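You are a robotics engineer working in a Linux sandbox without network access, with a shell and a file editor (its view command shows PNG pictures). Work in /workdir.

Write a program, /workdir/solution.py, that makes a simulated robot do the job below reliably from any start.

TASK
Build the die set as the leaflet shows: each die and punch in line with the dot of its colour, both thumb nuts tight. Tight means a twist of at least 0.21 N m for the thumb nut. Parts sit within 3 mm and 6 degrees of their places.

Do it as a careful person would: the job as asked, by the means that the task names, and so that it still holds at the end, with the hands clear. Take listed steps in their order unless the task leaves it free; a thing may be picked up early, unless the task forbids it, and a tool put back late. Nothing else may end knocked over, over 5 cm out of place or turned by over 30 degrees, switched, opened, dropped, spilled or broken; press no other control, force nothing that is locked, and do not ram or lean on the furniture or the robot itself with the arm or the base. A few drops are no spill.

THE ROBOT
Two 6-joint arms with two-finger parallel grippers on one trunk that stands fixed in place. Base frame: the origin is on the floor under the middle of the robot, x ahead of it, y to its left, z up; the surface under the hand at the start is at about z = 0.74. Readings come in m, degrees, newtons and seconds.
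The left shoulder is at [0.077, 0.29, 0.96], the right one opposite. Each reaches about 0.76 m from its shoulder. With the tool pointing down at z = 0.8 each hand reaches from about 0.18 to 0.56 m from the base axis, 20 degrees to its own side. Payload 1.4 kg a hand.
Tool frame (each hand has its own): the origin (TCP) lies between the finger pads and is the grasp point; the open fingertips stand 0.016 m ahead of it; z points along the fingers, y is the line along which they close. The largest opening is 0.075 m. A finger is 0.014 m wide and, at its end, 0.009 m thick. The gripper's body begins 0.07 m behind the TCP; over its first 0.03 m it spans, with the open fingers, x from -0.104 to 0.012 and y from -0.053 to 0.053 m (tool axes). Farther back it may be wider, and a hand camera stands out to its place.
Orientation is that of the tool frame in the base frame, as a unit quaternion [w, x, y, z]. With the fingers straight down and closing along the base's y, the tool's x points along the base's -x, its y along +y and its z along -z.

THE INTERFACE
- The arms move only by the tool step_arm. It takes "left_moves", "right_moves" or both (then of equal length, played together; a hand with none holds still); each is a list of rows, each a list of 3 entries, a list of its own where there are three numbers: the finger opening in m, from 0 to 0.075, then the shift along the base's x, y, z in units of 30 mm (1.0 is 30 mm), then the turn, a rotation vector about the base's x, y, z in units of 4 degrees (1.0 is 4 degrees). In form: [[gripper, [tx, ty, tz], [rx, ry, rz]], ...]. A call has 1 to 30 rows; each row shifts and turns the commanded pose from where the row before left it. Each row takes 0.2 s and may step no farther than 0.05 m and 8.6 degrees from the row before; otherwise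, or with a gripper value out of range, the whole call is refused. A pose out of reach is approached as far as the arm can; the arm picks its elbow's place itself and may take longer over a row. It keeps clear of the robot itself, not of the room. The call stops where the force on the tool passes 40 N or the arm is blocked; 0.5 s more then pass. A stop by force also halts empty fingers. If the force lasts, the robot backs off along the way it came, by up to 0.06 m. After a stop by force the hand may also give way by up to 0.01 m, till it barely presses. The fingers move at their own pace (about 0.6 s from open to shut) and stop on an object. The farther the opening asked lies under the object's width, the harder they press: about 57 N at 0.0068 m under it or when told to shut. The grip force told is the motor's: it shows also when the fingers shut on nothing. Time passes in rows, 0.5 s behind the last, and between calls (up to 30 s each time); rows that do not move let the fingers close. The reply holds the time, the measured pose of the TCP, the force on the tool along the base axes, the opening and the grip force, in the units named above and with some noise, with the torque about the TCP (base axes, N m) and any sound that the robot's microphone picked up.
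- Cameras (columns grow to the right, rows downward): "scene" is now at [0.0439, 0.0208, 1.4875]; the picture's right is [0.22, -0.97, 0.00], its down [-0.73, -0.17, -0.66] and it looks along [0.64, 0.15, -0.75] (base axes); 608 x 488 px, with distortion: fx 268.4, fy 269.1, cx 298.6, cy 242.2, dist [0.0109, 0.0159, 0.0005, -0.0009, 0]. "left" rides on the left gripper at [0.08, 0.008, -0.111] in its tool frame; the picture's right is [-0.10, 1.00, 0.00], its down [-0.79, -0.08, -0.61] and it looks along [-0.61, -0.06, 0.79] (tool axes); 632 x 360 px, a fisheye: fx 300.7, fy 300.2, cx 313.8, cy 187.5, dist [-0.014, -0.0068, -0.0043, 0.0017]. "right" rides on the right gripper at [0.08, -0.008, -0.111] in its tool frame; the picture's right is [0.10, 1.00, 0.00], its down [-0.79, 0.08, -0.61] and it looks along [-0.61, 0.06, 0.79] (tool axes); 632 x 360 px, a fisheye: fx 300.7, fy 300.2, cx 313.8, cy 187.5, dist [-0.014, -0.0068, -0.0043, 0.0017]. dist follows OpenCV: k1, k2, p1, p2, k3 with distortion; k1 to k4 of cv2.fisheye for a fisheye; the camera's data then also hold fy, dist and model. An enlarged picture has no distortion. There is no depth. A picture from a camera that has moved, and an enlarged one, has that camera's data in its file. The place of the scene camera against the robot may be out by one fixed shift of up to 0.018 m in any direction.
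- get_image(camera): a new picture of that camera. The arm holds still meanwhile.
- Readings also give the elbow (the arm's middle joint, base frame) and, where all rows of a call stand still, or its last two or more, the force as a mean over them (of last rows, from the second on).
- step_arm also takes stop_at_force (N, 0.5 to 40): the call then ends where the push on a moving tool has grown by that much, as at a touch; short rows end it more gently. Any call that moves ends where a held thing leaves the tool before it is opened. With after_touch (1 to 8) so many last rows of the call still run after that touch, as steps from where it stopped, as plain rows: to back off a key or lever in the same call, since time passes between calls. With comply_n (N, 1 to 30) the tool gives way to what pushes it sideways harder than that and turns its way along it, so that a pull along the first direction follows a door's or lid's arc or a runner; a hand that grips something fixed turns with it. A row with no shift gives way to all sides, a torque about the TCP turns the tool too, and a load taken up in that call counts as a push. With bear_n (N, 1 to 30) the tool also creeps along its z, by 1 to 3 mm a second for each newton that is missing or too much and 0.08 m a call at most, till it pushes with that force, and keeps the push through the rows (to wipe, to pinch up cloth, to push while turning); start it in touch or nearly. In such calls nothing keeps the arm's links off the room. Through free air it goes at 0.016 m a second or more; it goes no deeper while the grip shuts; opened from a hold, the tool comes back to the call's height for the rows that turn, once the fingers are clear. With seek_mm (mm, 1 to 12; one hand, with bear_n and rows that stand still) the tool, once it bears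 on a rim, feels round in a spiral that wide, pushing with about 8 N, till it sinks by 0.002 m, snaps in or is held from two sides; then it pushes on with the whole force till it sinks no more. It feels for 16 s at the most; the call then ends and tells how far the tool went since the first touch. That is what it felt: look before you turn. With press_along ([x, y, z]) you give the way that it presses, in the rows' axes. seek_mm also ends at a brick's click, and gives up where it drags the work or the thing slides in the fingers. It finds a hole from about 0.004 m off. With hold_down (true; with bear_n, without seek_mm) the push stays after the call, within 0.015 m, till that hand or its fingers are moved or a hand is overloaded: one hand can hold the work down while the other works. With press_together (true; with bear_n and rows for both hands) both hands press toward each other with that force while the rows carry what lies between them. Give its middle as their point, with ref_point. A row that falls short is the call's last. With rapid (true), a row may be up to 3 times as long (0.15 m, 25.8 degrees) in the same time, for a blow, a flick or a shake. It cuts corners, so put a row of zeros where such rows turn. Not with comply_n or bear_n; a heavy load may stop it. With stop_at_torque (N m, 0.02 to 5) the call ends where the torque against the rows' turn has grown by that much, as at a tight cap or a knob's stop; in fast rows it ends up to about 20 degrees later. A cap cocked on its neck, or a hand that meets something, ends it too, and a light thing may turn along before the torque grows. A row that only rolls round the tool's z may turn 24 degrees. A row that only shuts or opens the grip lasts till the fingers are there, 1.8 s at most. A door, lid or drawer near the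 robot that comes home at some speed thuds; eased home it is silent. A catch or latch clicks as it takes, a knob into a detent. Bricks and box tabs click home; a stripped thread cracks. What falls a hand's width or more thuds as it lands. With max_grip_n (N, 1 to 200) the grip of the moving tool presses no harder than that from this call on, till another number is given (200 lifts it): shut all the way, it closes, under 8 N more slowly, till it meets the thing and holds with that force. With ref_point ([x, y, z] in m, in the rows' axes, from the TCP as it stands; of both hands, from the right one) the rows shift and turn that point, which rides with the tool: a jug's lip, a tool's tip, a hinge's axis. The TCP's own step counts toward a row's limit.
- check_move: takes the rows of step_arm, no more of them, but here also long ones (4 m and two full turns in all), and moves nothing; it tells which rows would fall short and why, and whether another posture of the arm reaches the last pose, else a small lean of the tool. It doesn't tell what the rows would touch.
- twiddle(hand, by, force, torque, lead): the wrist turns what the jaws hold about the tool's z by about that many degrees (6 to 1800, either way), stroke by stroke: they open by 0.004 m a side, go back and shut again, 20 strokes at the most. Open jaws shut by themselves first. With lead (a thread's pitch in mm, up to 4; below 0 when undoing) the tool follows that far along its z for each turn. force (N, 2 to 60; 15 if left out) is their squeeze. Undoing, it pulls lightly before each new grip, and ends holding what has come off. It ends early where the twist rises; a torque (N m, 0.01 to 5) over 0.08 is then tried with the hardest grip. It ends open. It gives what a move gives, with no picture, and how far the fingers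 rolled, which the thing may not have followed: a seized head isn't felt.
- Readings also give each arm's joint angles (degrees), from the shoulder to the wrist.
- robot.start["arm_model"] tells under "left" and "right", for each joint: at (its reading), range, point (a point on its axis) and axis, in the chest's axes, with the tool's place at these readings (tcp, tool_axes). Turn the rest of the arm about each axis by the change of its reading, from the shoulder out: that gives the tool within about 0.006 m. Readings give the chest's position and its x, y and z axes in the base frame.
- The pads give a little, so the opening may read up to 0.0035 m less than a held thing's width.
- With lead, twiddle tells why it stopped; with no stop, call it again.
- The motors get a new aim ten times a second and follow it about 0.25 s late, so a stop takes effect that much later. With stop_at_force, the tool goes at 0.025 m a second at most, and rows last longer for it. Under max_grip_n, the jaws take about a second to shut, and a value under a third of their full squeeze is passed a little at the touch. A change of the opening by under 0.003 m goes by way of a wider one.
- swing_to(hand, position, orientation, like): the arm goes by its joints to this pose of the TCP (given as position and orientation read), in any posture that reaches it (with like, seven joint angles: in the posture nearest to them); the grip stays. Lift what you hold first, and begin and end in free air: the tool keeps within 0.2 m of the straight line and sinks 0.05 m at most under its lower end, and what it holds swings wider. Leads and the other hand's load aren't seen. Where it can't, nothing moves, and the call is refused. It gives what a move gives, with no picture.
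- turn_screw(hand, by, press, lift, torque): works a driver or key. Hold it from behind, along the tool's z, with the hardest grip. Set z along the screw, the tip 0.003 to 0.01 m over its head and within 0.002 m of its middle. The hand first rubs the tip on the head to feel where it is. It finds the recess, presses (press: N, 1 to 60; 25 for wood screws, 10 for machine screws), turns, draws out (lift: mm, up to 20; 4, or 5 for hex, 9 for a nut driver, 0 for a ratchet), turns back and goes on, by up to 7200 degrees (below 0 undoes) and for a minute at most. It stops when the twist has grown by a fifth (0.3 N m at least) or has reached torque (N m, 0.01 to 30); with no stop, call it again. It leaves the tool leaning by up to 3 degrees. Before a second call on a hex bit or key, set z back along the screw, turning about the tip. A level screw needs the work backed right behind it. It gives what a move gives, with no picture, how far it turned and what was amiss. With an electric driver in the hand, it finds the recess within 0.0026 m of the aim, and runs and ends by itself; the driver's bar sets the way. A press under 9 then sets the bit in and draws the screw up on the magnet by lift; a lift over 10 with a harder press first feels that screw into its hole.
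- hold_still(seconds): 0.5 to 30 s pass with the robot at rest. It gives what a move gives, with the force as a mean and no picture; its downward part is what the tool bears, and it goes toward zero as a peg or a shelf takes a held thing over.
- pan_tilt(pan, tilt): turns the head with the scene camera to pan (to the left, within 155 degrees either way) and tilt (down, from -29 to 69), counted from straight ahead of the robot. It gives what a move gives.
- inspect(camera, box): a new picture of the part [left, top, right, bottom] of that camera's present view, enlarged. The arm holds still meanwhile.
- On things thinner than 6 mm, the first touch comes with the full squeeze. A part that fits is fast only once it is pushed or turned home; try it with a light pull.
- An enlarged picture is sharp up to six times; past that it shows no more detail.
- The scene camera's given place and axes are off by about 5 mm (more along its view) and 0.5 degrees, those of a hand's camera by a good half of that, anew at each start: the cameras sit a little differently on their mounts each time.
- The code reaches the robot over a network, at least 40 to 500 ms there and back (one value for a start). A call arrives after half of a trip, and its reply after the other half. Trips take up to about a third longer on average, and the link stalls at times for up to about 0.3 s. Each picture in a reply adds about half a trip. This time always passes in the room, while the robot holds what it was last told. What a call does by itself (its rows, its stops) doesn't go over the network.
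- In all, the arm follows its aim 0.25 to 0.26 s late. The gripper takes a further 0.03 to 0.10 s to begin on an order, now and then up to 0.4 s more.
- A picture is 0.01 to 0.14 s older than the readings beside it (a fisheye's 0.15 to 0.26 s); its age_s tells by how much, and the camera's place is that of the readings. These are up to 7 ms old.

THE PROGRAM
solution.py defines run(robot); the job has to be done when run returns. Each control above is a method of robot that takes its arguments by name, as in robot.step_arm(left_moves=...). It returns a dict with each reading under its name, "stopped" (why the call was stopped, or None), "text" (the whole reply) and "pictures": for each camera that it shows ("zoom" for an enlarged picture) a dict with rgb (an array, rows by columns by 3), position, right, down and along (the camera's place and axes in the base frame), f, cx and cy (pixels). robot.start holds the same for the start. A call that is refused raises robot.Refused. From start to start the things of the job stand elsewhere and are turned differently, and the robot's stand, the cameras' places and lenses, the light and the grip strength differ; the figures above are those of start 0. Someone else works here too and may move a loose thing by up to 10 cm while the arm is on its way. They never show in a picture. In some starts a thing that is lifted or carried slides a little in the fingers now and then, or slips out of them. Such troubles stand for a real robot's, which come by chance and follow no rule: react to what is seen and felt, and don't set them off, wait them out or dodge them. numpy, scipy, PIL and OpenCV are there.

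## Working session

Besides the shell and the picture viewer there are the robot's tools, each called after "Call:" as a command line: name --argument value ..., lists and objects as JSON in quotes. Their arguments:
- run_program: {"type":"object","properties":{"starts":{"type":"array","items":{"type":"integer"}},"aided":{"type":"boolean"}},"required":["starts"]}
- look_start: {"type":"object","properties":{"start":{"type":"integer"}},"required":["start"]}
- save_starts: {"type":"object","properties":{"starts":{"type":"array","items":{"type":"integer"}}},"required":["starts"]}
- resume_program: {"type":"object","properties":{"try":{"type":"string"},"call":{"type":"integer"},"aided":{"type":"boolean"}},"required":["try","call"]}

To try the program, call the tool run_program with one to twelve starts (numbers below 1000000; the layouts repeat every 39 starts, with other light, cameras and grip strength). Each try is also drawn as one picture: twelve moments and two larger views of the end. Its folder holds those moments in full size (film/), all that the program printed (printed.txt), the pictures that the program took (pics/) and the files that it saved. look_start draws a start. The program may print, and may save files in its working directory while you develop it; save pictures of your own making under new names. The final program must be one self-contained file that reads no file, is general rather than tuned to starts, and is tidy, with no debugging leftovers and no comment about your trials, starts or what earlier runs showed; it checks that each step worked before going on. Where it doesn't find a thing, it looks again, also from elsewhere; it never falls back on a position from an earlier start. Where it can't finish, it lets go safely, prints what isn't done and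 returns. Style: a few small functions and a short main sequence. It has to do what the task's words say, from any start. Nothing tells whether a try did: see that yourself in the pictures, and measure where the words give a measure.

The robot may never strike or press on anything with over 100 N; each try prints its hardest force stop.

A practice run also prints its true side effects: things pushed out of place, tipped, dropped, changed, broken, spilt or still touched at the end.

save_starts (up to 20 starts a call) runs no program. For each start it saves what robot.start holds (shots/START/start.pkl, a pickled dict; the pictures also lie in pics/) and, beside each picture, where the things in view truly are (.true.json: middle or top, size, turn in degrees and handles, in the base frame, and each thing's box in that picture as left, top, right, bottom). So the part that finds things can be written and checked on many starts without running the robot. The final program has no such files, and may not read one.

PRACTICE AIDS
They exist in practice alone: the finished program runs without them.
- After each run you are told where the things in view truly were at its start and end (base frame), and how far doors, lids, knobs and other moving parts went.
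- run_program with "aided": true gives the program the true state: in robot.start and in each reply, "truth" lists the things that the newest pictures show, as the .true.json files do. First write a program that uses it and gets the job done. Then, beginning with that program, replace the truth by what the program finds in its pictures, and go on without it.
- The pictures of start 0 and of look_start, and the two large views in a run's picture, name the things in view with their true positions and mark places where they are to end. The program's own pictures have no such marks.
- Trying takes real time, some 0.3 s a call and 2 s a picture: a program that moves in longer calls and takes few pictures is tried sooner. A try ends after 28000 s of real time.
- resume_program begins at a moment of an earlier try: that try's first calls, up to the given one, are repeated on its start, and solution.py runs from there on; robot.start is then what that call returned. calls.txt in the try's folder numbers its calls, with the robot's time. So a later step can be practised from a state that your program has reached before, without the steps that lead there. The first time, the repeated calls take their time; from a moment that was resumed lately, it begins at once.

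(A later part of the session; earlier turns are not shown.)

```bash
cd /workdir && cat src/60_arm.py src/70_plan.py
```

```text
# ---------------------------------------------------------------- moving an arm

PARKED = np.array([-85, -10, 110, 80, 90, 0]) * DEG
JOINT_LAG = np.array([0.28, 0.5, 0.5, 0.42, 0.4, 0.35]) * DEG
FULL_OPENING = 75 * MM


@cache
def hand_cloud(opening):
    """Balls (x, y, z, radius) that stand for the gripper, with the opening in mm."""
    tips, roots = zip(*(finger(side, opening) for side in (-1, 1)))
    groups = [(tips, 5 * MM, 0), (roots, 9 * MM, 1 * MM), ([PALM], 9 * MM, 2 * MM), ([CAMERA_HOUSING], 11 * MM, 2 * MM)]
    balls = [[*point, radius] for solids, spacing, radius in groups for s in solids for point in s.skin(spacing)]
    return np.array(balls + [[-0.044, 0, z, 0.04] for z in (-0.11, -0.14, -0.17)])


def clearances(points, radii, solids, reach=25 * MM):
    """For each set of balls and each solid near any of them, the distance between them, up to the reach."""
    rows, grown = [np.full(len(points), reach)], reach + radii
    low, high = (points - grown[:, None]).min(1), (points + grown[:, None]).max(1)
    for solid, pose in solids:
        corners = carry(pose, solid.corners)
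        least, most = corners.min(0), corners.max(0)
        sets = np.flatnonzero(((low < most) & (high > least)).all(1))
        if len(sets):
            near = np.ones((len(sets), len(radii)), bool)
            for axis in (X, Y, Z):
                near &= np.abs(points[sets, :, axis] - (least + most)[axis] / 2) < (most - least)[axis] / 2 + grown
            which, ball = np.nonzero(near)
            planes = solid.planes @ inv(pose)
            distances = (planes[:, :3] @ points[sets[which], ball].T + planes[:, 3:]).max(0) - radii[ball]
            rows.append(np.full(len(points), reach))
            np.minimum.at(rows[-1], sets[which], distances)
    return np.array(rows).T


class Arm:
    def __init__(self, robot, world, name):
        self.robot, self.world, self.name, self.side = robot, world, name, SIDES[name]
        self.aim, self.bias = self.read_pose(robot.start), np.zeros(6)
        self.tool = Tool(world.belief, self.side, joints_for(self.side, self.aim)[0])
        self.lens = robot.start["pictures"][name]
        self.camera = Frame(world.belief, self.tool, inv(self.aim) @ camera_pose(self.lens), sigmas(3, 0.35))
        self.opening = self.width = robot.start[f"{name}_width"]
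        self.held = None

    def read_pose(self, reply):
        w, x, y, z = reply[f"{self.name}_orientation"]
        return make_pose(reply[f"{self.name}_position"], Rotation.from_quat([x, y, z, w]))

    def read(self, reply):
        self.tool.moved(joints_for(self.side, self.read_pose(reply))[0])
        self.width = reply[f"{self.name}_width"]

    def resume(self, reply):
        """Goes on from where a call that ends by itself has left the hand."""
        self.read(reply)
        self.aim, self.bias = self.read_pose(reply), np.zeros(6)

    def blinds(self):
        opening = round(self.width / MM)
        return [PALM, *finger(-1, opening), *finger(1, opening)]

    def send(self, poses, **options):
        """Plays one row for each commanded pose."""
        for first in range(0, len(poses), 30):
            chunk = [self.aim, *poses[first:first + 30]]
            steps = [gap(after, before) for before, after in zip(chunk, chunk[1:])]
            rows = [[float(self.opening), (s[:3] / 0.03).tolist(), (s[3:] / (4 * DEG)).tolist()] for s in steps]
            reply = self.robot.step_arm(**{f"{self.name}_moves": rows}, **options)
            if reply["stopped"]:
                self.resume(reply)
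                raise Trouble(f"the {self.name} arm {reply['stopped']}")
            self.aim = chunk[-1]
            self.read(reply)
        return reply

    def follow(self, path, stride, free=True):
        """Leads the joints along the path, aiming past its end by what their friction holds them back."""
        start, last = self.tool.q, path[-1] - (path[-2] if len(path) > 2 else self.tool.q)
        strain = joints_for(self.side, self.aim)[0] + self.bias - start
        share = np.minimum(np.abs(last) / ((0.1 if len(path) <= 2 else 0.01) * DEG), 1)
        lead = share * JOINT_LAG * np.sign(last) + (1 - share) * np.clip(strain, -JOINT_LAG, JOINT_LAG)
        aims = np.vstack([start + strain, np.array(path[1:]) + lead]) - self.bias
        aims = np.clip(aims, *(JOINT_RANGE + [0.3 * DEG, -0.3 * DEG]).T)
        aims[:, 2] = np.maximum(aims[:, 2], FOREARM_BEND + DEG)
        poses = links(self.side, spaced(self.side, aims, stride))[-1]
        self.send([*poses[1:], poses[-1]])
        if free:
            strain, went = aims[-1] + self.bias - self.tool.q, self.tool.q - start
            sliding = (np.abs(went) > 0.2 * DEG) & (share == 1)
            self.bias += np.where(sliding, JOINT_LAG * np.sign(last), np.clip(strain, -JOINT_LAG, JOINT_LAG)) - strain

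    def joints_to(self, pose):
        rough = self.tool.exact_joints(pose, self.tool.way)
        return self.tool.exact_joints(pose, np.clip(self.tool.way + (rough - self.tool.q) / (0.25 * DEG), -1, 1))

    def slide(self, pose, stride=15 * MM, free=True):
        """Moves the tool along a straight line to the pose."""
        here, end = self.tool.pose, self.joints_to(pose)
        twist = gap(pose, here)
        shares = np.linspace(0, 1, int(norm(twist[:3]) / (8 * MM)) + 2)
        path = self.tool.rough_joints(np.array([nudge(here, twist * share) for share in shares]))[0]
        path += np.outer(1 - shares, self.tool.q - path[0]) + np.outer(shares, end - path[-1])
        self.follow(path, stride, free)

    def miss(self, pose, point):
        """How far a point of the tool is from where the pose would have it."""
        return (carry(pose, point[None]) - carry(self.tool.pose, point[None]))[0]

    def settle(self, pose, across, up=1.5 * MM, point=np.zeros(3), tries=5):
        """Brings the tool to the pose, within the given distances across and up."""
        for _ in range(tries):
            miss = self.miss(pose, point)
            if norm(miss[:2]) < across and abs(miss[Z]) < up and norm(gap(pose, self.tool.pose)[3:]) < 1.2 * DEG:
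                return True
            self.slide(pose)
        return False

    def rise(self, height, stride=15 * MM):
        self.slide(shift(z=height) @ self.tool.pose, stride)

    def grip(self, opening):
        self.opening = opening
        self.send([self.aim])

    def room(self, path, solids):
        """The least distance of the arm and its load from the solids, at each of these joint readings."""
        frames = links(self.side, path + self.world.belief.mean[self.tool.offset])
        balls = hand_cloud(round((self.width if self.held else max(self.opening, self.width)) / MM))
        if self.held:
            load = carry(self.held.seen_from(self.tool)[0], self.held.shape.skin)
            balls = np.vstack([balls, np.c_[load, np.zeros(len(load))]])
        tools = self.tool.locate(path[-1], np.zeros(6))[0] @ inv(frames[-1][-1]) @ frames[-1]
        limbs = np.stack([frames[3][:, :3, 3] * share + frames[2][:, :3, 3] * (1 - share) for share in (1, 0.7)], 1)
        points = np.concatenate([carry(tools, balls[:, :3]), limbs], 1)
        return clearances(points, np.r_[balls[:, 3], 0.045, 0.045], solids).min(1)

    def raised(self, q, height):
        """Joint angles near q that hold the hand higher and a little nearer."""
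        for _ in range(round(height / (20 * MM))):
            frames = links(self.side, q)
            twists = joint_twists(self.side, frames) * np.array([1, 1, 1, 0.1, 0.1, 0.1])[:, None]
            wish = np.r_[20 * MM * (np.array([0, 0, 1]) - 0.25 * frames[0][:3, X]), 0, 0, 0]
            step = np.linalg.solve(twists.T @ twists + 0.001 * np.eye(6), twists.T @ wish)
            q = np.clip(q + step, *(JOINT_RANGE + [2 * DEG, -2 * DEG]).T)
        return q

    def travel(self, goal):
        """Goes by the joints to these readings, on the lowest way that is clear."""
        solids, start = self.world.solids(self.held), self.tool.q
        ends = self.room(np.array([start, goal]), solids)
        best = (-np.inf, None)
        for first, second in sorted(product(np.array([0, 40, 80, 140]) * MM, repeat=2), key=sum):
            stops = [start, self.raised(start, first), self.raised(goal, second), goal]
            path = spaced(self.side, np.array(stops), 12 * MM)
            places = links(self.side, path)[-1][:, :3, 3]
            from_ends = norm(places[:, None] - places[[0, -1]], axis=2)
            wanted = np.minimum((ends - 2 * MM + 0.3 * from_ends).min(1), 22 * MM)
            best = max(best, ((self.room(path, solids) - wanted).min(), path), key=lambda way: way[0])
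            if best[0] >= 0:
                break
        if best[0] < -10 * MM:
            raise Trouble(f"there is no clear way for the {self.name} arm")
        self.follow(best[1], 32 * MM if self.held else 42 * MM)

    def park(self):
        if np.abs(self.tool.q - PARKED).max() > 3 * DEG:
            self.travel(PARKED)

    def view(self, points, least=190):
        """An enlarged picture round these points of the base frame."""
        rays = carry(inv(self.camera.pose), points)
        aside = norm(rays[:, :2], axis=1, keepdims=True) + 1e-9
        pixels = [self.lens["cx"], self.lens["cy"]] + self.lens["f"] * np.arctan2(aside, rays[:, 2:]) * rays[:, :2] / aside
        size = np.array(self.lens["rgb"].shape[1::-1]) - 1
        pixels = np.clip(pixels, 0, size)
        half = np.clip(np.ptp(pixels, axis=0).max() + 30, least, size.min()) / 2
        middle = np.clip((pixels.min(0) + pixels.max(0)) / 2, half, size - half)
        area = np.r_[middle - half, middle + half].round().astype(int).tolist()
        picture = self.robot.inspect(camera=self.name, box=area)["pictures"]["zoom"]
        return View(picture["rgb"], picture["f"], (picture["cx"], picture["cy"]), self.camera)

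    def see_fingers(self):
        """Learns from the open fingers' outline how the camera sits on the hand."""
        view = self.view(carry(self.tool.pose, box((0, 1), (-45, 45), (-10, 20)).corners))
        guess, jacobian = self.tool.seen_from(self.camera)
        fit = Fitter(view, FINGER_OUTLINES, None, guess, self.tool.doubt(self.camera), []).run()
        if fit.score > SURE_FIT:
            self.world.belief.learn(jacobian, fit.information, fit.pull)
        return fit.score > SURE_FIT


def spaced(side, path, stride):
    """The joint path in even rows, none of which takes the tool farther than the stride or 7.5 degrees."""
    shares = np.linspace(0, len(path) - 1, 8 * len(path) + 17)
    fine = np.array([np.interp(shares, np.arange(len(path)), column) for column in path.T]).T
    poses = links(side, fine)[-1]
    shifts = norm(np.diff(poses[:, :3, 3], axis=0), axis=1)
    turns = norm(np.diff(poses[:, :3, :3], axis=0), axis=(1, 2)) / np.sqrt(2)
    rows = np.r_[0, np.cumsum(np.maximum(shifts / stride, turns / (7.5 * DEG)) + 1e-9)]
    marks = np.linspace(0, rows[-1], int(rows[-1]) + 2)
    return np.array([np.interp(marks, rows, column) for column in fine.T]).T


# ---------------------------------------------------------------- choosing grasps

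DOWN = turn(Y, np.pi)
SPINS = turn(Z, np.arange(0, 360, 10) * DEG)
TILTS = np.array([-45, -30, -20, -10, 0, 10, 20, 28, 35, 42, 48, 54]) * DEG
TIP_HEIGHT = {"die": 14.5, "punch": 53, "spacer": 5, "spring": 18, "nut": 7}
HOVER, PICK_GAP, RELEASE_GAP = 40 * MM, 14 * MM, 9 * MM
SIGHT_LINE = np.c_[np.linspace([80, 0, -112], [16, 0, -14], 14), np.full(14, -2)] * MM

# A place for a part, in a frame: it meets its hole or pin `entry` above the pose, and may be let go `drop` above it.
Goal = namedtuple("Goal", "frame pose entry drop")
Move = namedtuple("Move", "cost arm grasp goal")
NO_MOVE = Move(np.inf, None, None, None)


def is_round(thing):
    return not is_flat(thing)


def grip_width(thing):
    return np.ptp(thing.shape.solids[0].corners[:, Y]) / (np.cos(15 * DEG) if is_round(thing) else 1)


def symmetries(thing):
    return SPINS if is_round(thing) else SPINS[::18]


def placed(goal):
    return (goal.frame.pose if goal.frame else np.eye(4)) @ goal.pose


def tool_at(tilt, roll, width):
    """The tool tilted about its closing line and rolled, with the lowest corner of its pads over the origin."""
    attitude = turn(X, roll) @ turn(Y, -tilt) @ DOWN
    corner = 6.5 * MM * np.clip(tilt / (45 * DEG), -1, 1)
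    tip = carry(attitude, np.array([[corner - 0.5 * MM, 0, 16.5 * MM]]))[0]
    sunk = (6.5 * MM - abs(corner)) * abs(np.sin(tilt)) - 0.5 * width * abs(np.sin(roll))
    return shift(*-tip + [0, 0, sunk]) @ attitude


def grasps(thing, pose):
    """Tool poses in the thing's frame, each with its variants by symmetry, and what each costs."""
    if is_flat(thing):
        options = list(product(TILTS[[0, 1, 2, 4, 6, 8, 10]], np.array([0, -9, 9, -17, 17]) * DEG,
                               np.array([0, -15, 15, -28, 28, -68, 68]) * MM))
        middle = thing.shape.height / 2
        poses = [shift(offset, 0, middle) @ turn(X, roll) @ shift(z=min(-middle + 2 * MM, -3.5 * MM))
                 @ tool_at(tilt, 0, 0) for tilt, roll, offset in options]
        costs = [(tilt / (30 * DEG)) ** 2 + (roll / (5 * DEG)) ** 2 + (offset / (22 * MM)) ** 2
                 for tilt, roll, offset in options]
        return symmetries(thing) @ np.array(poses)[:, None], np.array(costs)
    tools = np.array([tool_at(tilt, 0, 0) for tilt in TILTS])
    costs = (TILTS / (28 * DEG)) ** 2
    if lean(pose) < 30 * DEG:
        return SPINS @ shift(z=TIP_HEIGHT[thing.kind] * MM) @ tools[:, None], costs
    head = carry(pose, thing.shape.solids[0].corners)
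    foot = shift(*head.mean(0)[:2], max(head[:, Z].min() + 2.5 * MM, head.mean(0)[Z] - 7 * MM))
    if lean(pose) > 150 * DEG:
        return inv(pose) @ foot @ SPINS @ tools[:, None], costs
    along = np.arctan2(pose[Y, Z], pose[X, Z]) + np.array([0, np.pi])
    return (inv(pose) @ foot @ turn(Z, along)[:, None] @ tools).reshape(-1, 1, 4, 4), np.tile(costs, 2)


def strain(arm, tools, lift):
    """How near the arm comes to its limits, at these tool poses and the lift above them."""
    worst = 0
    for poses in (tools, shift(z=lift) @ tools):
        q, reach = arm.tool.rough_joints(poses)
        spare = np.minimum(q - JOINT_RANGE[:, 0], JOINT_RANGE[:, 1] - q)
        cost = 12 * MM / np.maximum(reach, 1e-6) + (4 * DEG / np.maximum(spare, 1e-6)).sum(-1)
        worst = np.maximum(worst, np.where((reach > 3 * MM) & (spare > 2 * DEG).all(-1), cost, np.inf))
    return worst


def crowding(tools, opening, solids):
    """How near the gripper comes to the solids at these poses; they must leave the camera its view."""
    balls = np.vstack([hand_cloud(round(opening / MM)), SIGHT_LINE])
    gaps = clearances(carry(tools.astype(np.float32), balls[:, :3].astype(np.float32)), balls[:, 3], solids)
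    return np.where(gaps.min(1) > 1.2 * MM, (3 * MM / np.maximum(gaps, 1e-6) - 0.12).sum(1), np.inf)


def pose_costs(arm, tools, lift, opening, solids):
    """Strain and crowding; without solids, the strain alone."""
    costs = strain(arm, tools, lift)
    if solids and np.isfinite(costs).any():
        costs[np.isfinite(costs)] += crowding(tools[np.isfinite(costs)], opening, solids)
    return costs


def lift_for(thing):
    """How far a thing is raised when it is picked."""
    return max(HOVER, thing.shape.drums[0].foot * MM + 15 * MM if is_round(thing) else 0)


def release_costs(arm, thing, holds, goal, solids):
    """For tool poses in the thing's frame: the cost of each variant at the goal, and the height to let go at."""
    tools = placed(goal) @ symmetries(thing) @ holds[:, None]
    costs, heights = np.full(tools.shape[:2], np.inf), np.zeros(tools.shape[:2])
    for height in np.linspace(0, goal.drop, 4 if goal.drop and solids else 1):
        rest = costs > 6
        new = pose_costs(arm, shift(z=height) @ tools[rest], goal.entry + 15 * MM - height,
                         grip_width(thing) + RELEASE_GAP, solids) + 2 * height / max(goal.drop, MM)
        heights[rest] = np.where(new < costs[rest], height, heights[rest])
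        costs[rest] = np.minimum(costs[rest], new)
    return costs, heights


class Picks:
    """The ways to pick a thing from a pose with one arm."""

    def __init__(self, arm, thing, pose, solids):
        variants, own = grasps(thing, pose)
        costs = pose_costs(arm, pose @ variants, lift_for(thing), grip_width(thing) + PICK_GAP, solids) + own[:, None]
        order = [i for i in np.argsort(costs.min(1)) if np.isfinite(costs[i].min())][:24]
        self.arm, self.thing = arm, thing
        self.holds, self.costs = variants[order, costs[order].argmin(1)], costs[order].min(1)

    def to(self, goal, solids):
        if not len(self.costs):
            return NO_MOVE
        costs = self.costs + release_costs(self.arm, self.thing, self.holds, goal, solids)[0].min(1)
        if goal.entry:
            costs += (lean(DOWN @ self.holds) / (22 * DEG)) ** 2
            costs[np.abs(self.holds[:, Z, Y]) > np.sin(10 * DEG)] = np.inf
        return Move(costs.min(), self.arm, self.holds[costs.argmin()], goal)


def cheapest(moves):
    return min(moves, key=lambda move: move.cost)


def rest_stops(world, thing):
    """Free places on the bench where the thing can be set down to be picked anew."""
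    grid = np.array(list(product(*(np.arange(-half, half, 30 * MM) for half in world.bench_half), [0])))
    spots = carry(world.bench, grid)
    spots = spots[world.on_bench(spots, 45 * MM)]
    attitudes = [turn(Z, yaw * DEG) for yaw in (0, 45, 90, 135)] if is_flat(thing) else [np.eye(4)]
    if is_round(thing) and lean(thing.pose) > 60 * DEG:
        attitudes += [turn(Z, yaw * DEG) @ turn(Y, np.pi / 2) for yaw in (0, 90, 180, 270)]
    others = [(solid, pose) for solid, pose in world.solids(thing) if solid not in world.furniture]
    for attitude in attitudes[thing.kind == "punch":]:
        poses = shift(*spots.T) @ on_floor(thing.shape, attitude, 0)
        points = carry(poses, thing.shape.skin[::3])
        free = clearances(points, np.zeros(points.shape[1]), others, 30 * MM).min(1) >= 30 * MM
        free &= world.on_bench(points, 25 * MM).all(1)
        yield from (Goal(None, pose, 0.0, 0.0) for pose in poses[free])


def next_move(world, thing, goal, stops=()):
    """The move that takes the thing to its goal, or to a stop from which it is easier to get there."""
    solids = world.solids(thing)
    picks = [Picks(arm, thing, thing.pose, solids) for arm in world.arms]
    best = cheapest(pick.to(goal, solids) for pick in picks)
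    if best.cost < 11:
        return best

    def by_way_of(stop, solids):
        first = cheapest(pick.to(stop, solids) for pick in picks)
        if first.cost == np.inf:
            return first
        second = cheapest(Picks(arm, thing, placed(stop), solids).to(goal, solids) for arm in world.arms)
        return first._replace(cost=first.cost + min(second.cost, 40 + 10 * lean(stop.pose)) + 1)

    stops = [*stops, *rest_stops(world, thing)]
    chosen = np.random.default_rng(0).permutation(len(stops))[:70]
    hopes = sorted((by_way_of(stops[i], None) for i in chosen), key=lambda move: move.cost)
    for count, hope in enumerate(hopes[:12]):
        if hope.cost < best.cost and (count < 4 or best.cost > 25):
            best = cheapest([best, by_way_of(hope.goal, solids)])
    if best.cost == np.inf:
        raise Trouble(f"the {thing} cannot be reached")
    return best
```

```bash
cd /workdir; cat build.py sub.py dv.py t_survey.py t_plan.py
```

```text
import glob,sys
src=''.join(open(f).read() for f in sorted(glob.glob('/workdir/src/*.py'))).rstrip()+'\n'
open('/workdir/core.py','w').write(src)
if len(sys.argv)>1:
    if sys.argv[1]!='final':
        src='import os\nos.environ["OMP_NUM_THREADS"]=os.environ["OPENBLAS_NUM_THREADS"]="1"\n'+src
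        for f in sys.argv[1:]: src+='\n\n'+open('/workdir/'+f).read()
    open('/workdir/solution.py','w').write(src)
def sub(f,a,b,n=1):
    import glob
    f=glob.glob(f'/workdir/src/{f}*.py')[0] if isinstance(f,int) else f
    s=open(f).read(); assert s.count(a)>=1,(f,a); assert n is None or s.count(a)==n,(f,s.count(a),a); open(f,'w').write(s.replace(a,b))
from core import *
import pickle,time,glob,sys
np.set_printoptions(precision=3,suppress=True,linewidth=200)
def dots(im,uv,col,r=8):
    for u in uv:
        if np.all(np.abs(u)<1e4): cv2.circle(im,tuple(np.round(u*16).astype(int)),r,col,-1,cv2.LINE_AA,4)
def overlay(world,view,things=None,im=None,scale=1):
    if im is None: im=cv2.resize(view.rgb[...,::-1],None,fx=scale,fy=scale,interpolation=cv2.INTER_CUBIC)
    for t in things or world.things():
        F=Fitter(view,t.shape,t.paint,t.seen_from(view.camera)[0],np.zeros((6,6)),world.bodies(view.camera.pose,t))
        if len(F.points): dots(im,(F.linearise(np.zeros(6))[0]+.5)*scale-.5,(0,0,255) if t.paint not in('red','orange') else (255,255,0))
    return im
def offsets(world,view,t,span=3):
    """per edge: mean offset in mm (outward for rings) and held share, at the believed pose"""
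    T=t.seen_from(view.camera)[0];F=Fitter(view,t.shape,t.paint,T,np.zeros((6,6)),world.bodies(view.camera.pose,t))
    if len(F.points)<5: return {}
    P,_,N=t.shape.outline(inv(T)[:3,3]);N=N[F.visible(T,P)]
    px,n,J=F.linearise(np.zeros(6));tg,s=view.edges_near(px,n,span);o=((tg-px)*n).sum(1)
    out=np.cross(F.tangents,[0,0,1.]);flank=norm(out,axis=1)<.5;out[flank]=F.points[flank]*[1,1,0]
    for k in np.unique(N):
        m=N==k
        if np.ptp(F.tangents[m],axis=0).max()<1e-6 and not flank[m][0]: out[m]*=np.sign(out[m][0]@F.points[m][0])
    out/=norm(out,axis=1,keepdims=True)+1e-9;g=(J[:,:3]*(out@T[:3,:3].T)).sum(1)/1000
    return {int(k):(np.median((o/g)[(N==k)&(s>3)]),((N==k)&(s>3)).sum()/(N==k).sum(),np.median(np.abs(o/g-np.median((o/g)[(N==k)&(s>3)]))[(N==k)&(s>3)])) for k in np.unique(N) if ((N==k)&(s>3)).sum()>2}
def survey_log(run):
    L=pickle.load(open(run+'/log.pkl','rb'))
    Zs=[r['pictures']['zoom'] for n,k,r in L if n=='inspect' and k['camera']=='scene']
    p=[r['pictures']['scene'] for n,k,r in L if n=='get_image'][0]
    K=np.array([[p['f'],0,p['cx']],[0,p['fy'],p['cy']],[0,0,1]]);K2=K.copy();K2[1,1]=p['f']
    w=World();w.head.put(None,camera_pose(p),sigmas(10,.5))
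    v0=View(cv2.undistort(p['rgb'],K,np.array(p['dist']),None,K2),p['f'],(p['cx'],p['cy']),w.head);w.set_bench(v0)
    v=mosaic(Zs,w.head);w.anchor(w.leaflet,w.head);w.observe(v,w.leaflet)
    return w,v,v0,L
from dv import *
runs=sys.argv[1:] or sorted(glob.glob('runs/008_*'))
for run in runs:
    L=pickle.load(open(run+'/log.pkl','rb'));T=L[0][2]['truth'];t0=time.time()
    Zs=[r['pictures']['zoom'] for n,k,r in L if n=='inspect' and k['camera']=='scene']
    p=[r['pictures']['scene'] for n,k,r in L if n=='get_image'][0]
    K=np.array([[p['f'],0,p['cx']],[0,p['fy'],p['cy']],[0,0,1]]);K2=K.copy();K2[1,1]=p['f']
    w=World();w.head.put(None,camera_pose(p),sigmas(10,.5))
    w.set_bench(View(cv2.undistort(p['rgb'],K,np.array(p['dist']),None,K2),p['f'],(p['cx'],p['cy']),w.head))
    v=mosaic(Zs,w.head);w.anchor(w.leaflet,w.head);f=w.fit(v,w.leaflet);w.observe(v,w.leaflet)
    out=[f'{f.score:.2f}']
    for t in w.kit:
        f=w.search(v,t);c=carry(t.pose,np.array([[0,0,t.shape.height/2]]))[0]
        M=[np.array(a['centre'])-c for a in T if a['name']==str(t) or t.kind=='base' and 'base' in a['name']]
        e=min(M,key=norm) if M else None
        out.append(f"{t.paint[:3]}{t.kind[:3]} {f.score:.2f}"+(f'({norm(e)*1000:.0f})' if M else '')+('' if lean(t.pose)<.05 else f' L{lean(t.pose)/DEG:.0f}'))
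    w.find_rack(v)
    print(run[8:],w.bench[:2,3],round(heading(w.bench)/DEG,1),w.bench_half*2,(inv(w.bench)@w.leaflet.pose)[:2,3],w.rack.found,list(w.read_dots(v)) if w.base.found else None,f'{time.time()-t0:.1f}s\n  ',' '.join(out))
    cv2.imwrite(f'tmp/sv{run[14:]}.png',overlay(w,v))
from dv import *
class R:
    def __init__(s,st): s.start=st
def goals(w):
    st=dict(zip(COLOURS,STATIONS));G=[]
    def g(t,x,z,e,d): G.append((t,Goal(w.base,shift(x*MM,0,z*MM),e*MM,d*MM)))
    for c in COLOURS: g(w.parts('die',c)[0],st[c],12,12,7)
    for t,x in zip(w.parts('spacer'),PILLARS): g(t,x,24,104,45)
    g(w.parts('stripper plate')[0],0,40,88,30)
    for t,x in zip(w.parts('spring'),PILLARS): g(t,x,48,80,20)
    g(w.parts('punch plate')[0],0,80,48,6)
    for c in COLOURS: g(w.parts('punch',c)[0],st[c],39,51,4)
    g(w.parts('top plate')[0],0,100,28,3)
    for t,x in zip(w.parts('nut'),PILLARS): g(t,x,128,1,0)
    return G
for run in sys.argv[1:] or sorted(glob.glob('runs/008_*')):
    w,v,v0,L=survey_log(run)
    for t in w.kit: w.search(v,t)
    w.find_rack(v);w.arms=[Arm(R(L[0][2]),w,h) for h in SIDES];out=[];t0=time.time()
    for t,g in goals(w):
        s=t.paint[:3]+t.kind[:3]+':'
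        for k in range(3):
            try: m=next_move(w,t,g)
            except Trouble as e: s+='FAIL';break
            G=m.grasp;c,h=release_costs(m.arm,t,G[None],m.goal,w.solids(t))
            s+=f"{m.arm.name[0]}{np.degrees(np.arcsin(-G[2,0])):.0f}"+(f"/r{np.degrees(np.arcsin(G[2,1])):.0f}/s{G[0,3]*1000:.0f}" if is_flat(t) else '')+f"c{m.cost:.0f}"+(f"h{h[0,c[0].argmin()]*1000:.0f}" if h[0,c[0].argmin()] else '')+' '
            t.put(m.goal.frame,m.goal.pose,np.zeros(6))
            if m.goal is g: break
        t.put(g.frame,g.pose,np.zeros(6));out.append(s.strip())
    print(run[8:],f'{time.time()-t0:.0f}s',' | '.join(out),flush=True)
```

View /workdir/start0/pics/000_scene.png

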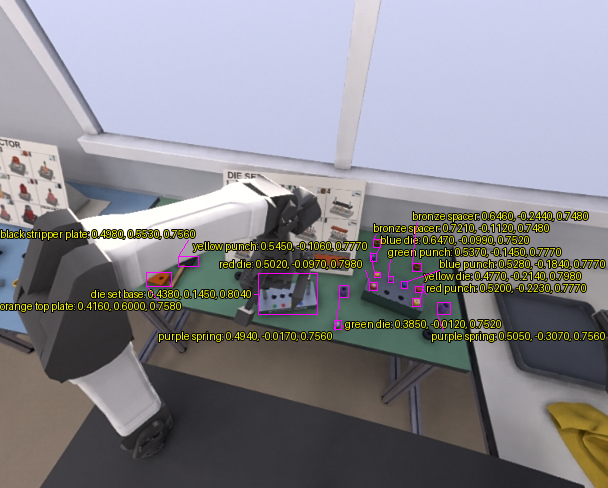

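```bash
cd /workdir && ls tmp | head -80 && python3 build.py && python3 t_survey.py runs/008_start0 runs/008_start3 && ls runs runs/007_start1 runs/007_start1/pics | head -120
```

```text
a.png
b.png
cal.pkl
m.png
m2.png
sv0.png
sv10.png
sv11.png
sv12.png
sv13.png
sv16.png
sv18.png
sv2.png
sv3.png
sv5.png
sv7.png
sv9.png
_start0 [0.577 0.218] -0.0 [0.454 1.174] [-0.03  -0.015] True ['green', 'red', 'yellow', 'blue'] 7.0s
   0.44 silbas 0.88(10) silhol 0.74 silpun 0.89(10) blastr 0.87(10) oratop 0.92(11) gredie 0.71(10) reddie 0.96(9) yeldie 0.95(9) bludie 0.96(9) grepun 0.89(10) redpun 0.97(11) yelpun 0.99(10) blupun 0.92(9) brospa 0.87(8) purspr 0.96(10) blanut 0.81 brospa 0.85(8) purspr 0.93(8) blanut 0.77
_start3 [0.429 0.239] 0.0 [0.445 1.143] [-0.011 -0.033] True ['green', 'red', 'yellow', 'blue'] 7.5s
   0.97 silbas 0.84(9) silhol 0.80 silpun 0.80(12) blastr 0.81(11) oratop 0.79(11) L17 gredie 0.74(8) reddie 0.91(8) yeldie 0.87(8) bludie 0.82(7) grepun 0.82(13) redpun 0.92(8) yelpun 0.99(13) blupun 0.91(8) brospa 0.90(7) purspr 0.94(8) blanut 0.83 brospa 0.87(8) purspr 0.95(8) blanut 0.75
runs:
002_start1
003_start1
004_start1
005_start13
006_start0
006_start15
006_start9
007_start1
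008_start0
008_start10
008_start11
008_start12
008_start13
008_start16
008_start18
008_start2
008_start3
008_start5
008_start7
008_start9
009_start0
009_start9
010_start9
011_start9

runs/007_start1:
calls.txt
film
film.png
log.pkl
pics
printed.txt
solution.py

runs/007_start1/pics:
000_left.json
000_left.png
000_right.json
000_right.png
000_scene.json
000_scene.png
004_scene.json
004_scene.png
005_zoom.json
005_zoom.png
006_zoom.json
006_zoom.png
007_zoom.json
007_zoom.png
008_zoom.json
008_zoom.png
011_right.json
011_right.png
012_zoom.json
012_zoom.png
013_zoom.json
013_zoom.png
015_right.json
015_right.png
016_zoom.json
016_zoom.png
017_zoom.json
017_zoom.png
018_zoom.json
018_zoom.png
023_left.json
023_left.png
024_zoom.json
024_zoom.png
```

View /workdir/tmp/sv0.png

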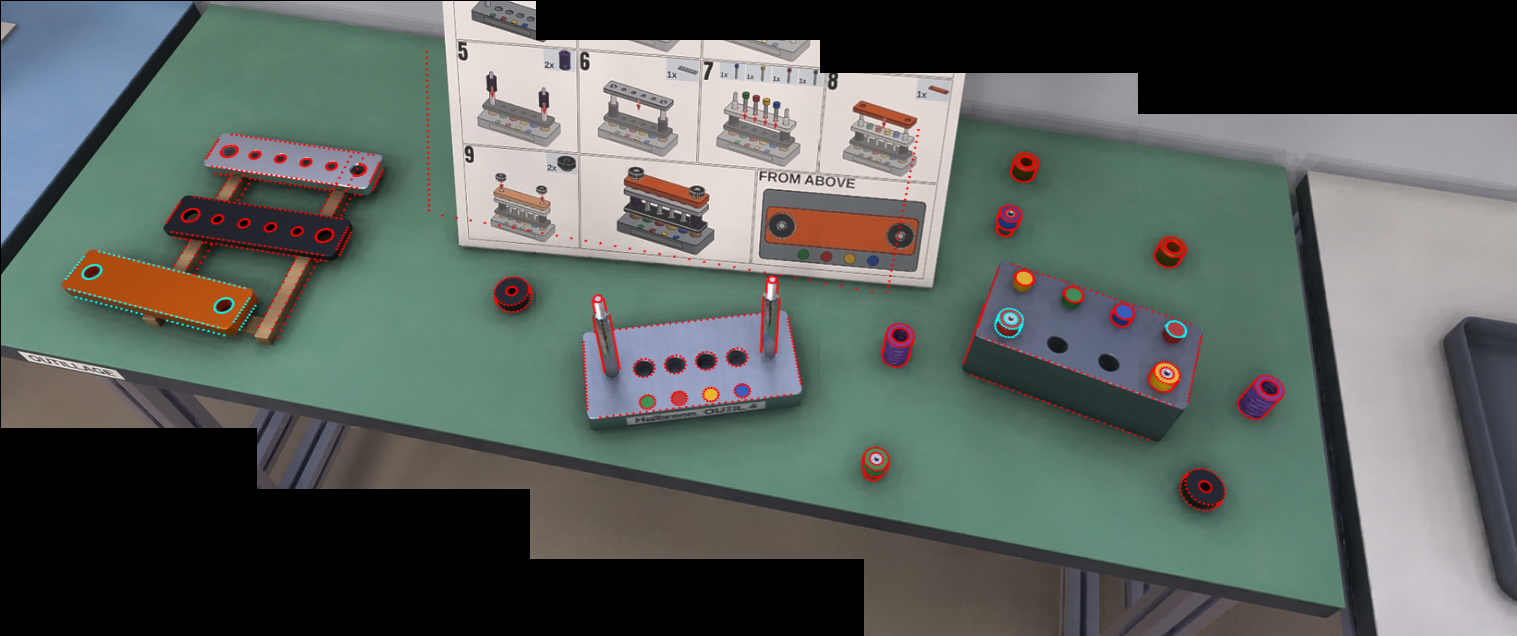

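```bash
cd /workdir && cat x4.py xlib.py | head -120; ls runs/007_start1/pics/*.png
```

```text
def run(robot):
    rob=Rec(robot); arms={h:Arm(rob,h) for h in SIDE}
    for h in SIDE: jgo(arms[h],np.radians([-70,-10,110,80,90,0]))
    sc=rob.get_image(camera='scene')['pictures']['scene']
    for P,hw in (([0.38,-0.07,0.78],50),([0.32,0.4,0.8],50),([0.34,0.64,0.76],55),([0.45,0.25,0.86],110)):
        rob.inspect(camera='scene',box=box(pix(sc,P),hw))
    def look(h,p,R,targets):
        A=arms[h];sg=SIDE[h];jgo(A,ik(h,np.array(p),R)[0])
        pic=rob.get_image(camera=h)['pictures'][h]
        for t,hw in targets:
            uv=pix(pic,t);rob.inspect(camera=h,box=np.clip(box(uv,hw),0,[631,359,631,359]).astype(int).tolist())
    look('right',[0.25,-0.02,0.86],tool(10,40),[([0.37,-0.07,0.78],110),([0.25,0.03,0.75],90)])
    look('right',[0.26,-0.07,0.81],tool(0,40),[([0.271,-0.063,0.752],60),([0.345,-0.016,0.80],60),([0.23,-0.12,0.75],90)])
    jgo(arms['right'],ik('right',np.array([0.26,-0.07,0.91]),tool(0,40))[0])
    jgo(arms['right'],np.radians([-70,-10,110,80,90,0]))
    look('left',[0.22,0.42,0.93],tool(0,45),[([0.31,0.40,0.83],110)])
    rob.save()
import numpy as np, pickle, time, os
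from scipy.spatial.transform import Rotation as Rot
np.set_printoptions(precision=4,suppress=True,linewidth=200)
def qmat(q): return Rot.from_quat([q[1],q[2],q[3],q[0]]).as_matrix()
def rv(R): return Rot.from_matrix(R).as_rotvec()
def Rv(v): return Rot.from_rotvec(v).as_matrix()
DOWN=np.diag([-1.,1,-1])
def tool(yaw,tilt=0,side=0):
    return Rv([0,0,np.radians(yaw)])@Rv([0,-np.radians(tilt),0])@Rv([np.radians(side),0,0])@DOWN
LOG=[]
class Rec:
    def __init__(s,robot): s.robot=robot; s.last=robot.start; s.Refused=robot.Refused; LOG.append(('start',{},robot.start))
    def __getattr__(s,n):
        def f(**k):
            t=time.time(); r=getattr(s.robot,n)(**k); r['wall']=time.time()-t
            LOG.append((n,k,r))
            if 'left_position' in r: s.last=r
            return r
        return f
    def save(s): pickle.dump(LOG,open('log.pkl','wb'))
class Arm:
    def __init__(s,rob,h):
        s.r=rob; s.h=h; s.cp,s.cR=s.pose(); s.g=0.075
    def pose(s): return np.array(s.r.last[s.h+'_position']),qmat(s.r.last[s.h+'_orientation'])
    def step(s,dp,dr=(0,0,0),v=0.03,w=6,still=0,**k):
        dp=np.array(dp,float); dr=np.array(dr,float)
        n=max(1,int(np.ceil(max(np.linalg.norm(dp)/v,np.degrees(np.linalg.norm(dr))/w))))
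        rows=[[s.g,(dp/n/0.03).tolist(),(np.degrees(dr)/n/4).tolist()]]*n+[[s.g,[0,0,0],[0,0,0]]]*still
        for i in range(0,len(rows),30):
            r=s.r.step_arm(**{s.h+'_moves':rows[i:i+30]},**k)
        s.cp=s.cp+dp; s.cR=Rv(dr)@s.cR
        return r
    def go(s,p,R,**k): return s.step(np.array(p)-s.cp,rv(R@s.cR.T),**k)
    def err(s,p=None,R=None):
        a,B=s.pose()
        return ((s.cp if p is None else p)-a)*1000, np.degrees(rv((s.cR if R is None else R)@B.T))
def pix(pic,P):
    d=np.array(P)-pic['position']; x,y,z=d@pic['right'],d@pic['down'],d@pic['along']
    if pic.get('model')=='fisheye':
        r=np.hypot(x,y); th=np.arctan2(r,z); k=pic['dist']; t=th*(1+k[0]*th**2+k[1]*th**4+k[2]*th**6+k[3]*th**8)
        return np.array([pic['cx']+pic['f']*t*x/r,pic['cy']+pic['fy']*t*y/r])
    return np.array([pic['cx']+pic['f']*x/z,pic['cy']+pic['f']*y/z])
def box(uv,h): return [int(uv[0]-h),int(uv[1]-h),int(uv[0]+h),int(uv[1]+h)]
runs/007_start1/pics/000_left.png
runs/007_start1/pics/000_right.png
runs/007_start1/pics/000_scene.png
runs/007_start1/pics/004_scene.png
runs/007_start1/pics/005_zoom.png
runs/007_start1/pics/006_zoom.png
runs/007_start1/pics/007_zoom.png
runs/007_start1/pics/008_zoom.png
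runs/007_start1/pics/011_right.png
runs/007_start1/pics/012_zoom.png
runs/007_start1/pics/013_zoom.png
runs/007_start1/pics/015_right.png
runs/007_start1/pics/016_zoom.png
runs/007_start1/pics/017_zoom.png
runs/007_start1/pics/018_zoom.png
runs/007_start1/pics/023_left.png
runs/007_start1/pics/024_zoom.png
```

```bash
cd /workdir && cat x5.py; python3 - <<'E'
import pickle,numpy as np
L=pickle.load(open('runs/008_start0/log.pkl','rb'))
for n,k,r in L:
    if n in('inspect','pan_tilt','get_image'):
        p=r.get('pictures',{}); print(n,k,{a:(b['rgb'].shape,round(b['f'],1),round(b['cx']),round(b['cy'])) for a,b in p.items()}, [x for x in r if x not in('pictures','truth','text')][:30] if n!='inspect' else '')
print([r for n,k,r in L if n=='inspect'][0].keys())
print([r for n,k,r in L if n=='step_arm'][0]['text'])
print(L[0][2]['truth'][0])
E
head -20 runs/008_start0/calls.txt | cut -c1-150
```

```text
def run(robot):
    rob=Rec(robot); arms={h:Arm(rob,h) for h in SIDE}
    for h in SIDE:
        rob.inspect(camera=h,box=[180,100,450,260])
        jgo(arms[h],np.radians([-85,-10,110,80,90,0]))
    rob.pan_tilt(pan=12,tilt=55)
    sc=rob.get_image(camera='scene')['pictures']['scene']
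    T=robot.start['truth']; hold=[t for t in T if t['name']=='red die'][0]['centre']
    for dy in (-0.15,0.12,0.39,0.66):
        c=np.array([hold[0]+0.06,hold[1]+dy,0.76]); uv=np.array([pix(sc,c+[a,b,0]) for a in(-.23,.23) for b in(-.16,.16)])
        rob.inspect(camera='scene',box=np.clip(np.r_[uv.min(0),uv.max(0)],0,[607,487,607,487]).astype(int).tolist())
    rob.inspect(camera='left',box=[180,100,450,260])
    arms['left'].g=0.03; arms['left'].step([0,0,0],still=4)
    rob.inspect(camera='left',box=[180,100,450,260])
    rob.save()
inspect {'camera': 'left', 'box': [180, 100, 450, 260]} {'zoom': ((632, 632, 3), 631.8, 313, 334)} 
inspect {'camera': 'right', 'box': [180, 100, 450, 260]} {'zoom': ((632, 632, 3), 631.8, 313, 334)} 
pan_tilt {'pan': 12, 'tilt': 55} {} ['stopped', 't', 'left_position', 'left_orientation', 'left_force', 'left_wrist_torque', 'left_width', 'left_gripper_force', 'left_joint angles', 'left_elbow', 'right_position', 'right_orientation', 'right_force', 'right_wrist_torque', 'right_width', 'right_gripper_force', 'right_joint angles', 'right_elbow', 'chest position', 'chest axes', 'head pan, tilt', 'wall']
get_image {'camera': 'scene'} {'scene': ((488, 608, 3), 268.4, 299, 242)} ['stopped', 'taken', 'wall']
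inspect {'camera': 'scene', 'box': [357, 195, 480, 336]} {'zoom': ((486, 608, 3), 930.1, -109, 163)} 
inspect {'camera': 'scene', 'box': [263, 184, 381, 315]} {'zoom': ((486, 608, 3), 999.6, 217, 216)} 
inspect {'camera': 'scene', 'box': [176, 175, 309, 296]} {'zoom': ((486, 608, 3), 1081.7, 529, 270)} 
inspect {'camera': 'scene', 'box': [96, 165, 242, 279]} {'zoom': ((486, 608, 3), 1136.9, 847, 328)} 
inspect {'camera': 'left', 'box': [180, 100, 450, 260]} {'zoom': ((632, 632, 3), 631.8, 313, 334)} 
inspect {'camera': 'left', 'box': [180, 100, 450, 260]} {'zoom': ((632, 632, 3), 631.8, 313, 334)} 
dict_keys(['stopped', 'text', '2.10 times; it has an f, cx and cy of its own', 'truth', 'pictures', 'wall'])
t: 4.0
left_position: [0.0779, 0.4854, 0.9955]
left_orientation: [0.0, -0.679, 0.734, 0.004]
left_force: [0.9, 3.8, 1.5]
left_wrist_torque: [0.02, 0.02, 0.02]
left_width: 0.075
left_gripper_force: 0.1
left_joint angles: [-84.5, -9.3, 0.0, 109.5, 79.5, 90.3, 1.0]
left_elbow: [0.0593, 0.2816, 1.2241]
right_position: [0.2683, -0.4588, 1.0079]
right_orientation: [-0.002, 0.002, 1.0, -0.006]
right_force: [-0.1, 0.1, -0.3]
right_wrist_torque: [-0.02, 0.05, -0.02]
right_width: 0.075
right_gripper_force: 0.1
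right_joint angles: [-31.8, 5.7, 0.0, 92.3, 81.7, 90.7, -31.6]
right_elbow: [0.1014, -0.3237, 1.224]
left joints allow a turn about the tool's z of: [130.0, -130.0]
chest position: [-0.0001, 0.0001, 0.96]
chest axes: [[1.0, 0.0, 0.0], [0.0, 1.0, 0.0], [0.0, 0.0, 1.0]]
head pan, tilt: [13.0, 48.8]
{'name': 'die set base', 'centre': [0.438, 0.145, 0.804], 'size': [0.17, 0.08, 0.128], 'yaw': -70.0, 'tilt': 0, 'foot_top_z': [0.74, 0.868]}
1 0.1 s inspect
2 4.0 s step_arm
3 4.1 s inspect
4 7.0 s step_arm
5 8.1 s pan_tilt
6 8.2 s get_image
7 8.4 s inspect
8 8.6 s inspect
9 8.7 s inspect
10 8.9 s inspect
11 9.0 s inspect
12 11.1 s step_arm
13 11.2 s inspect
```

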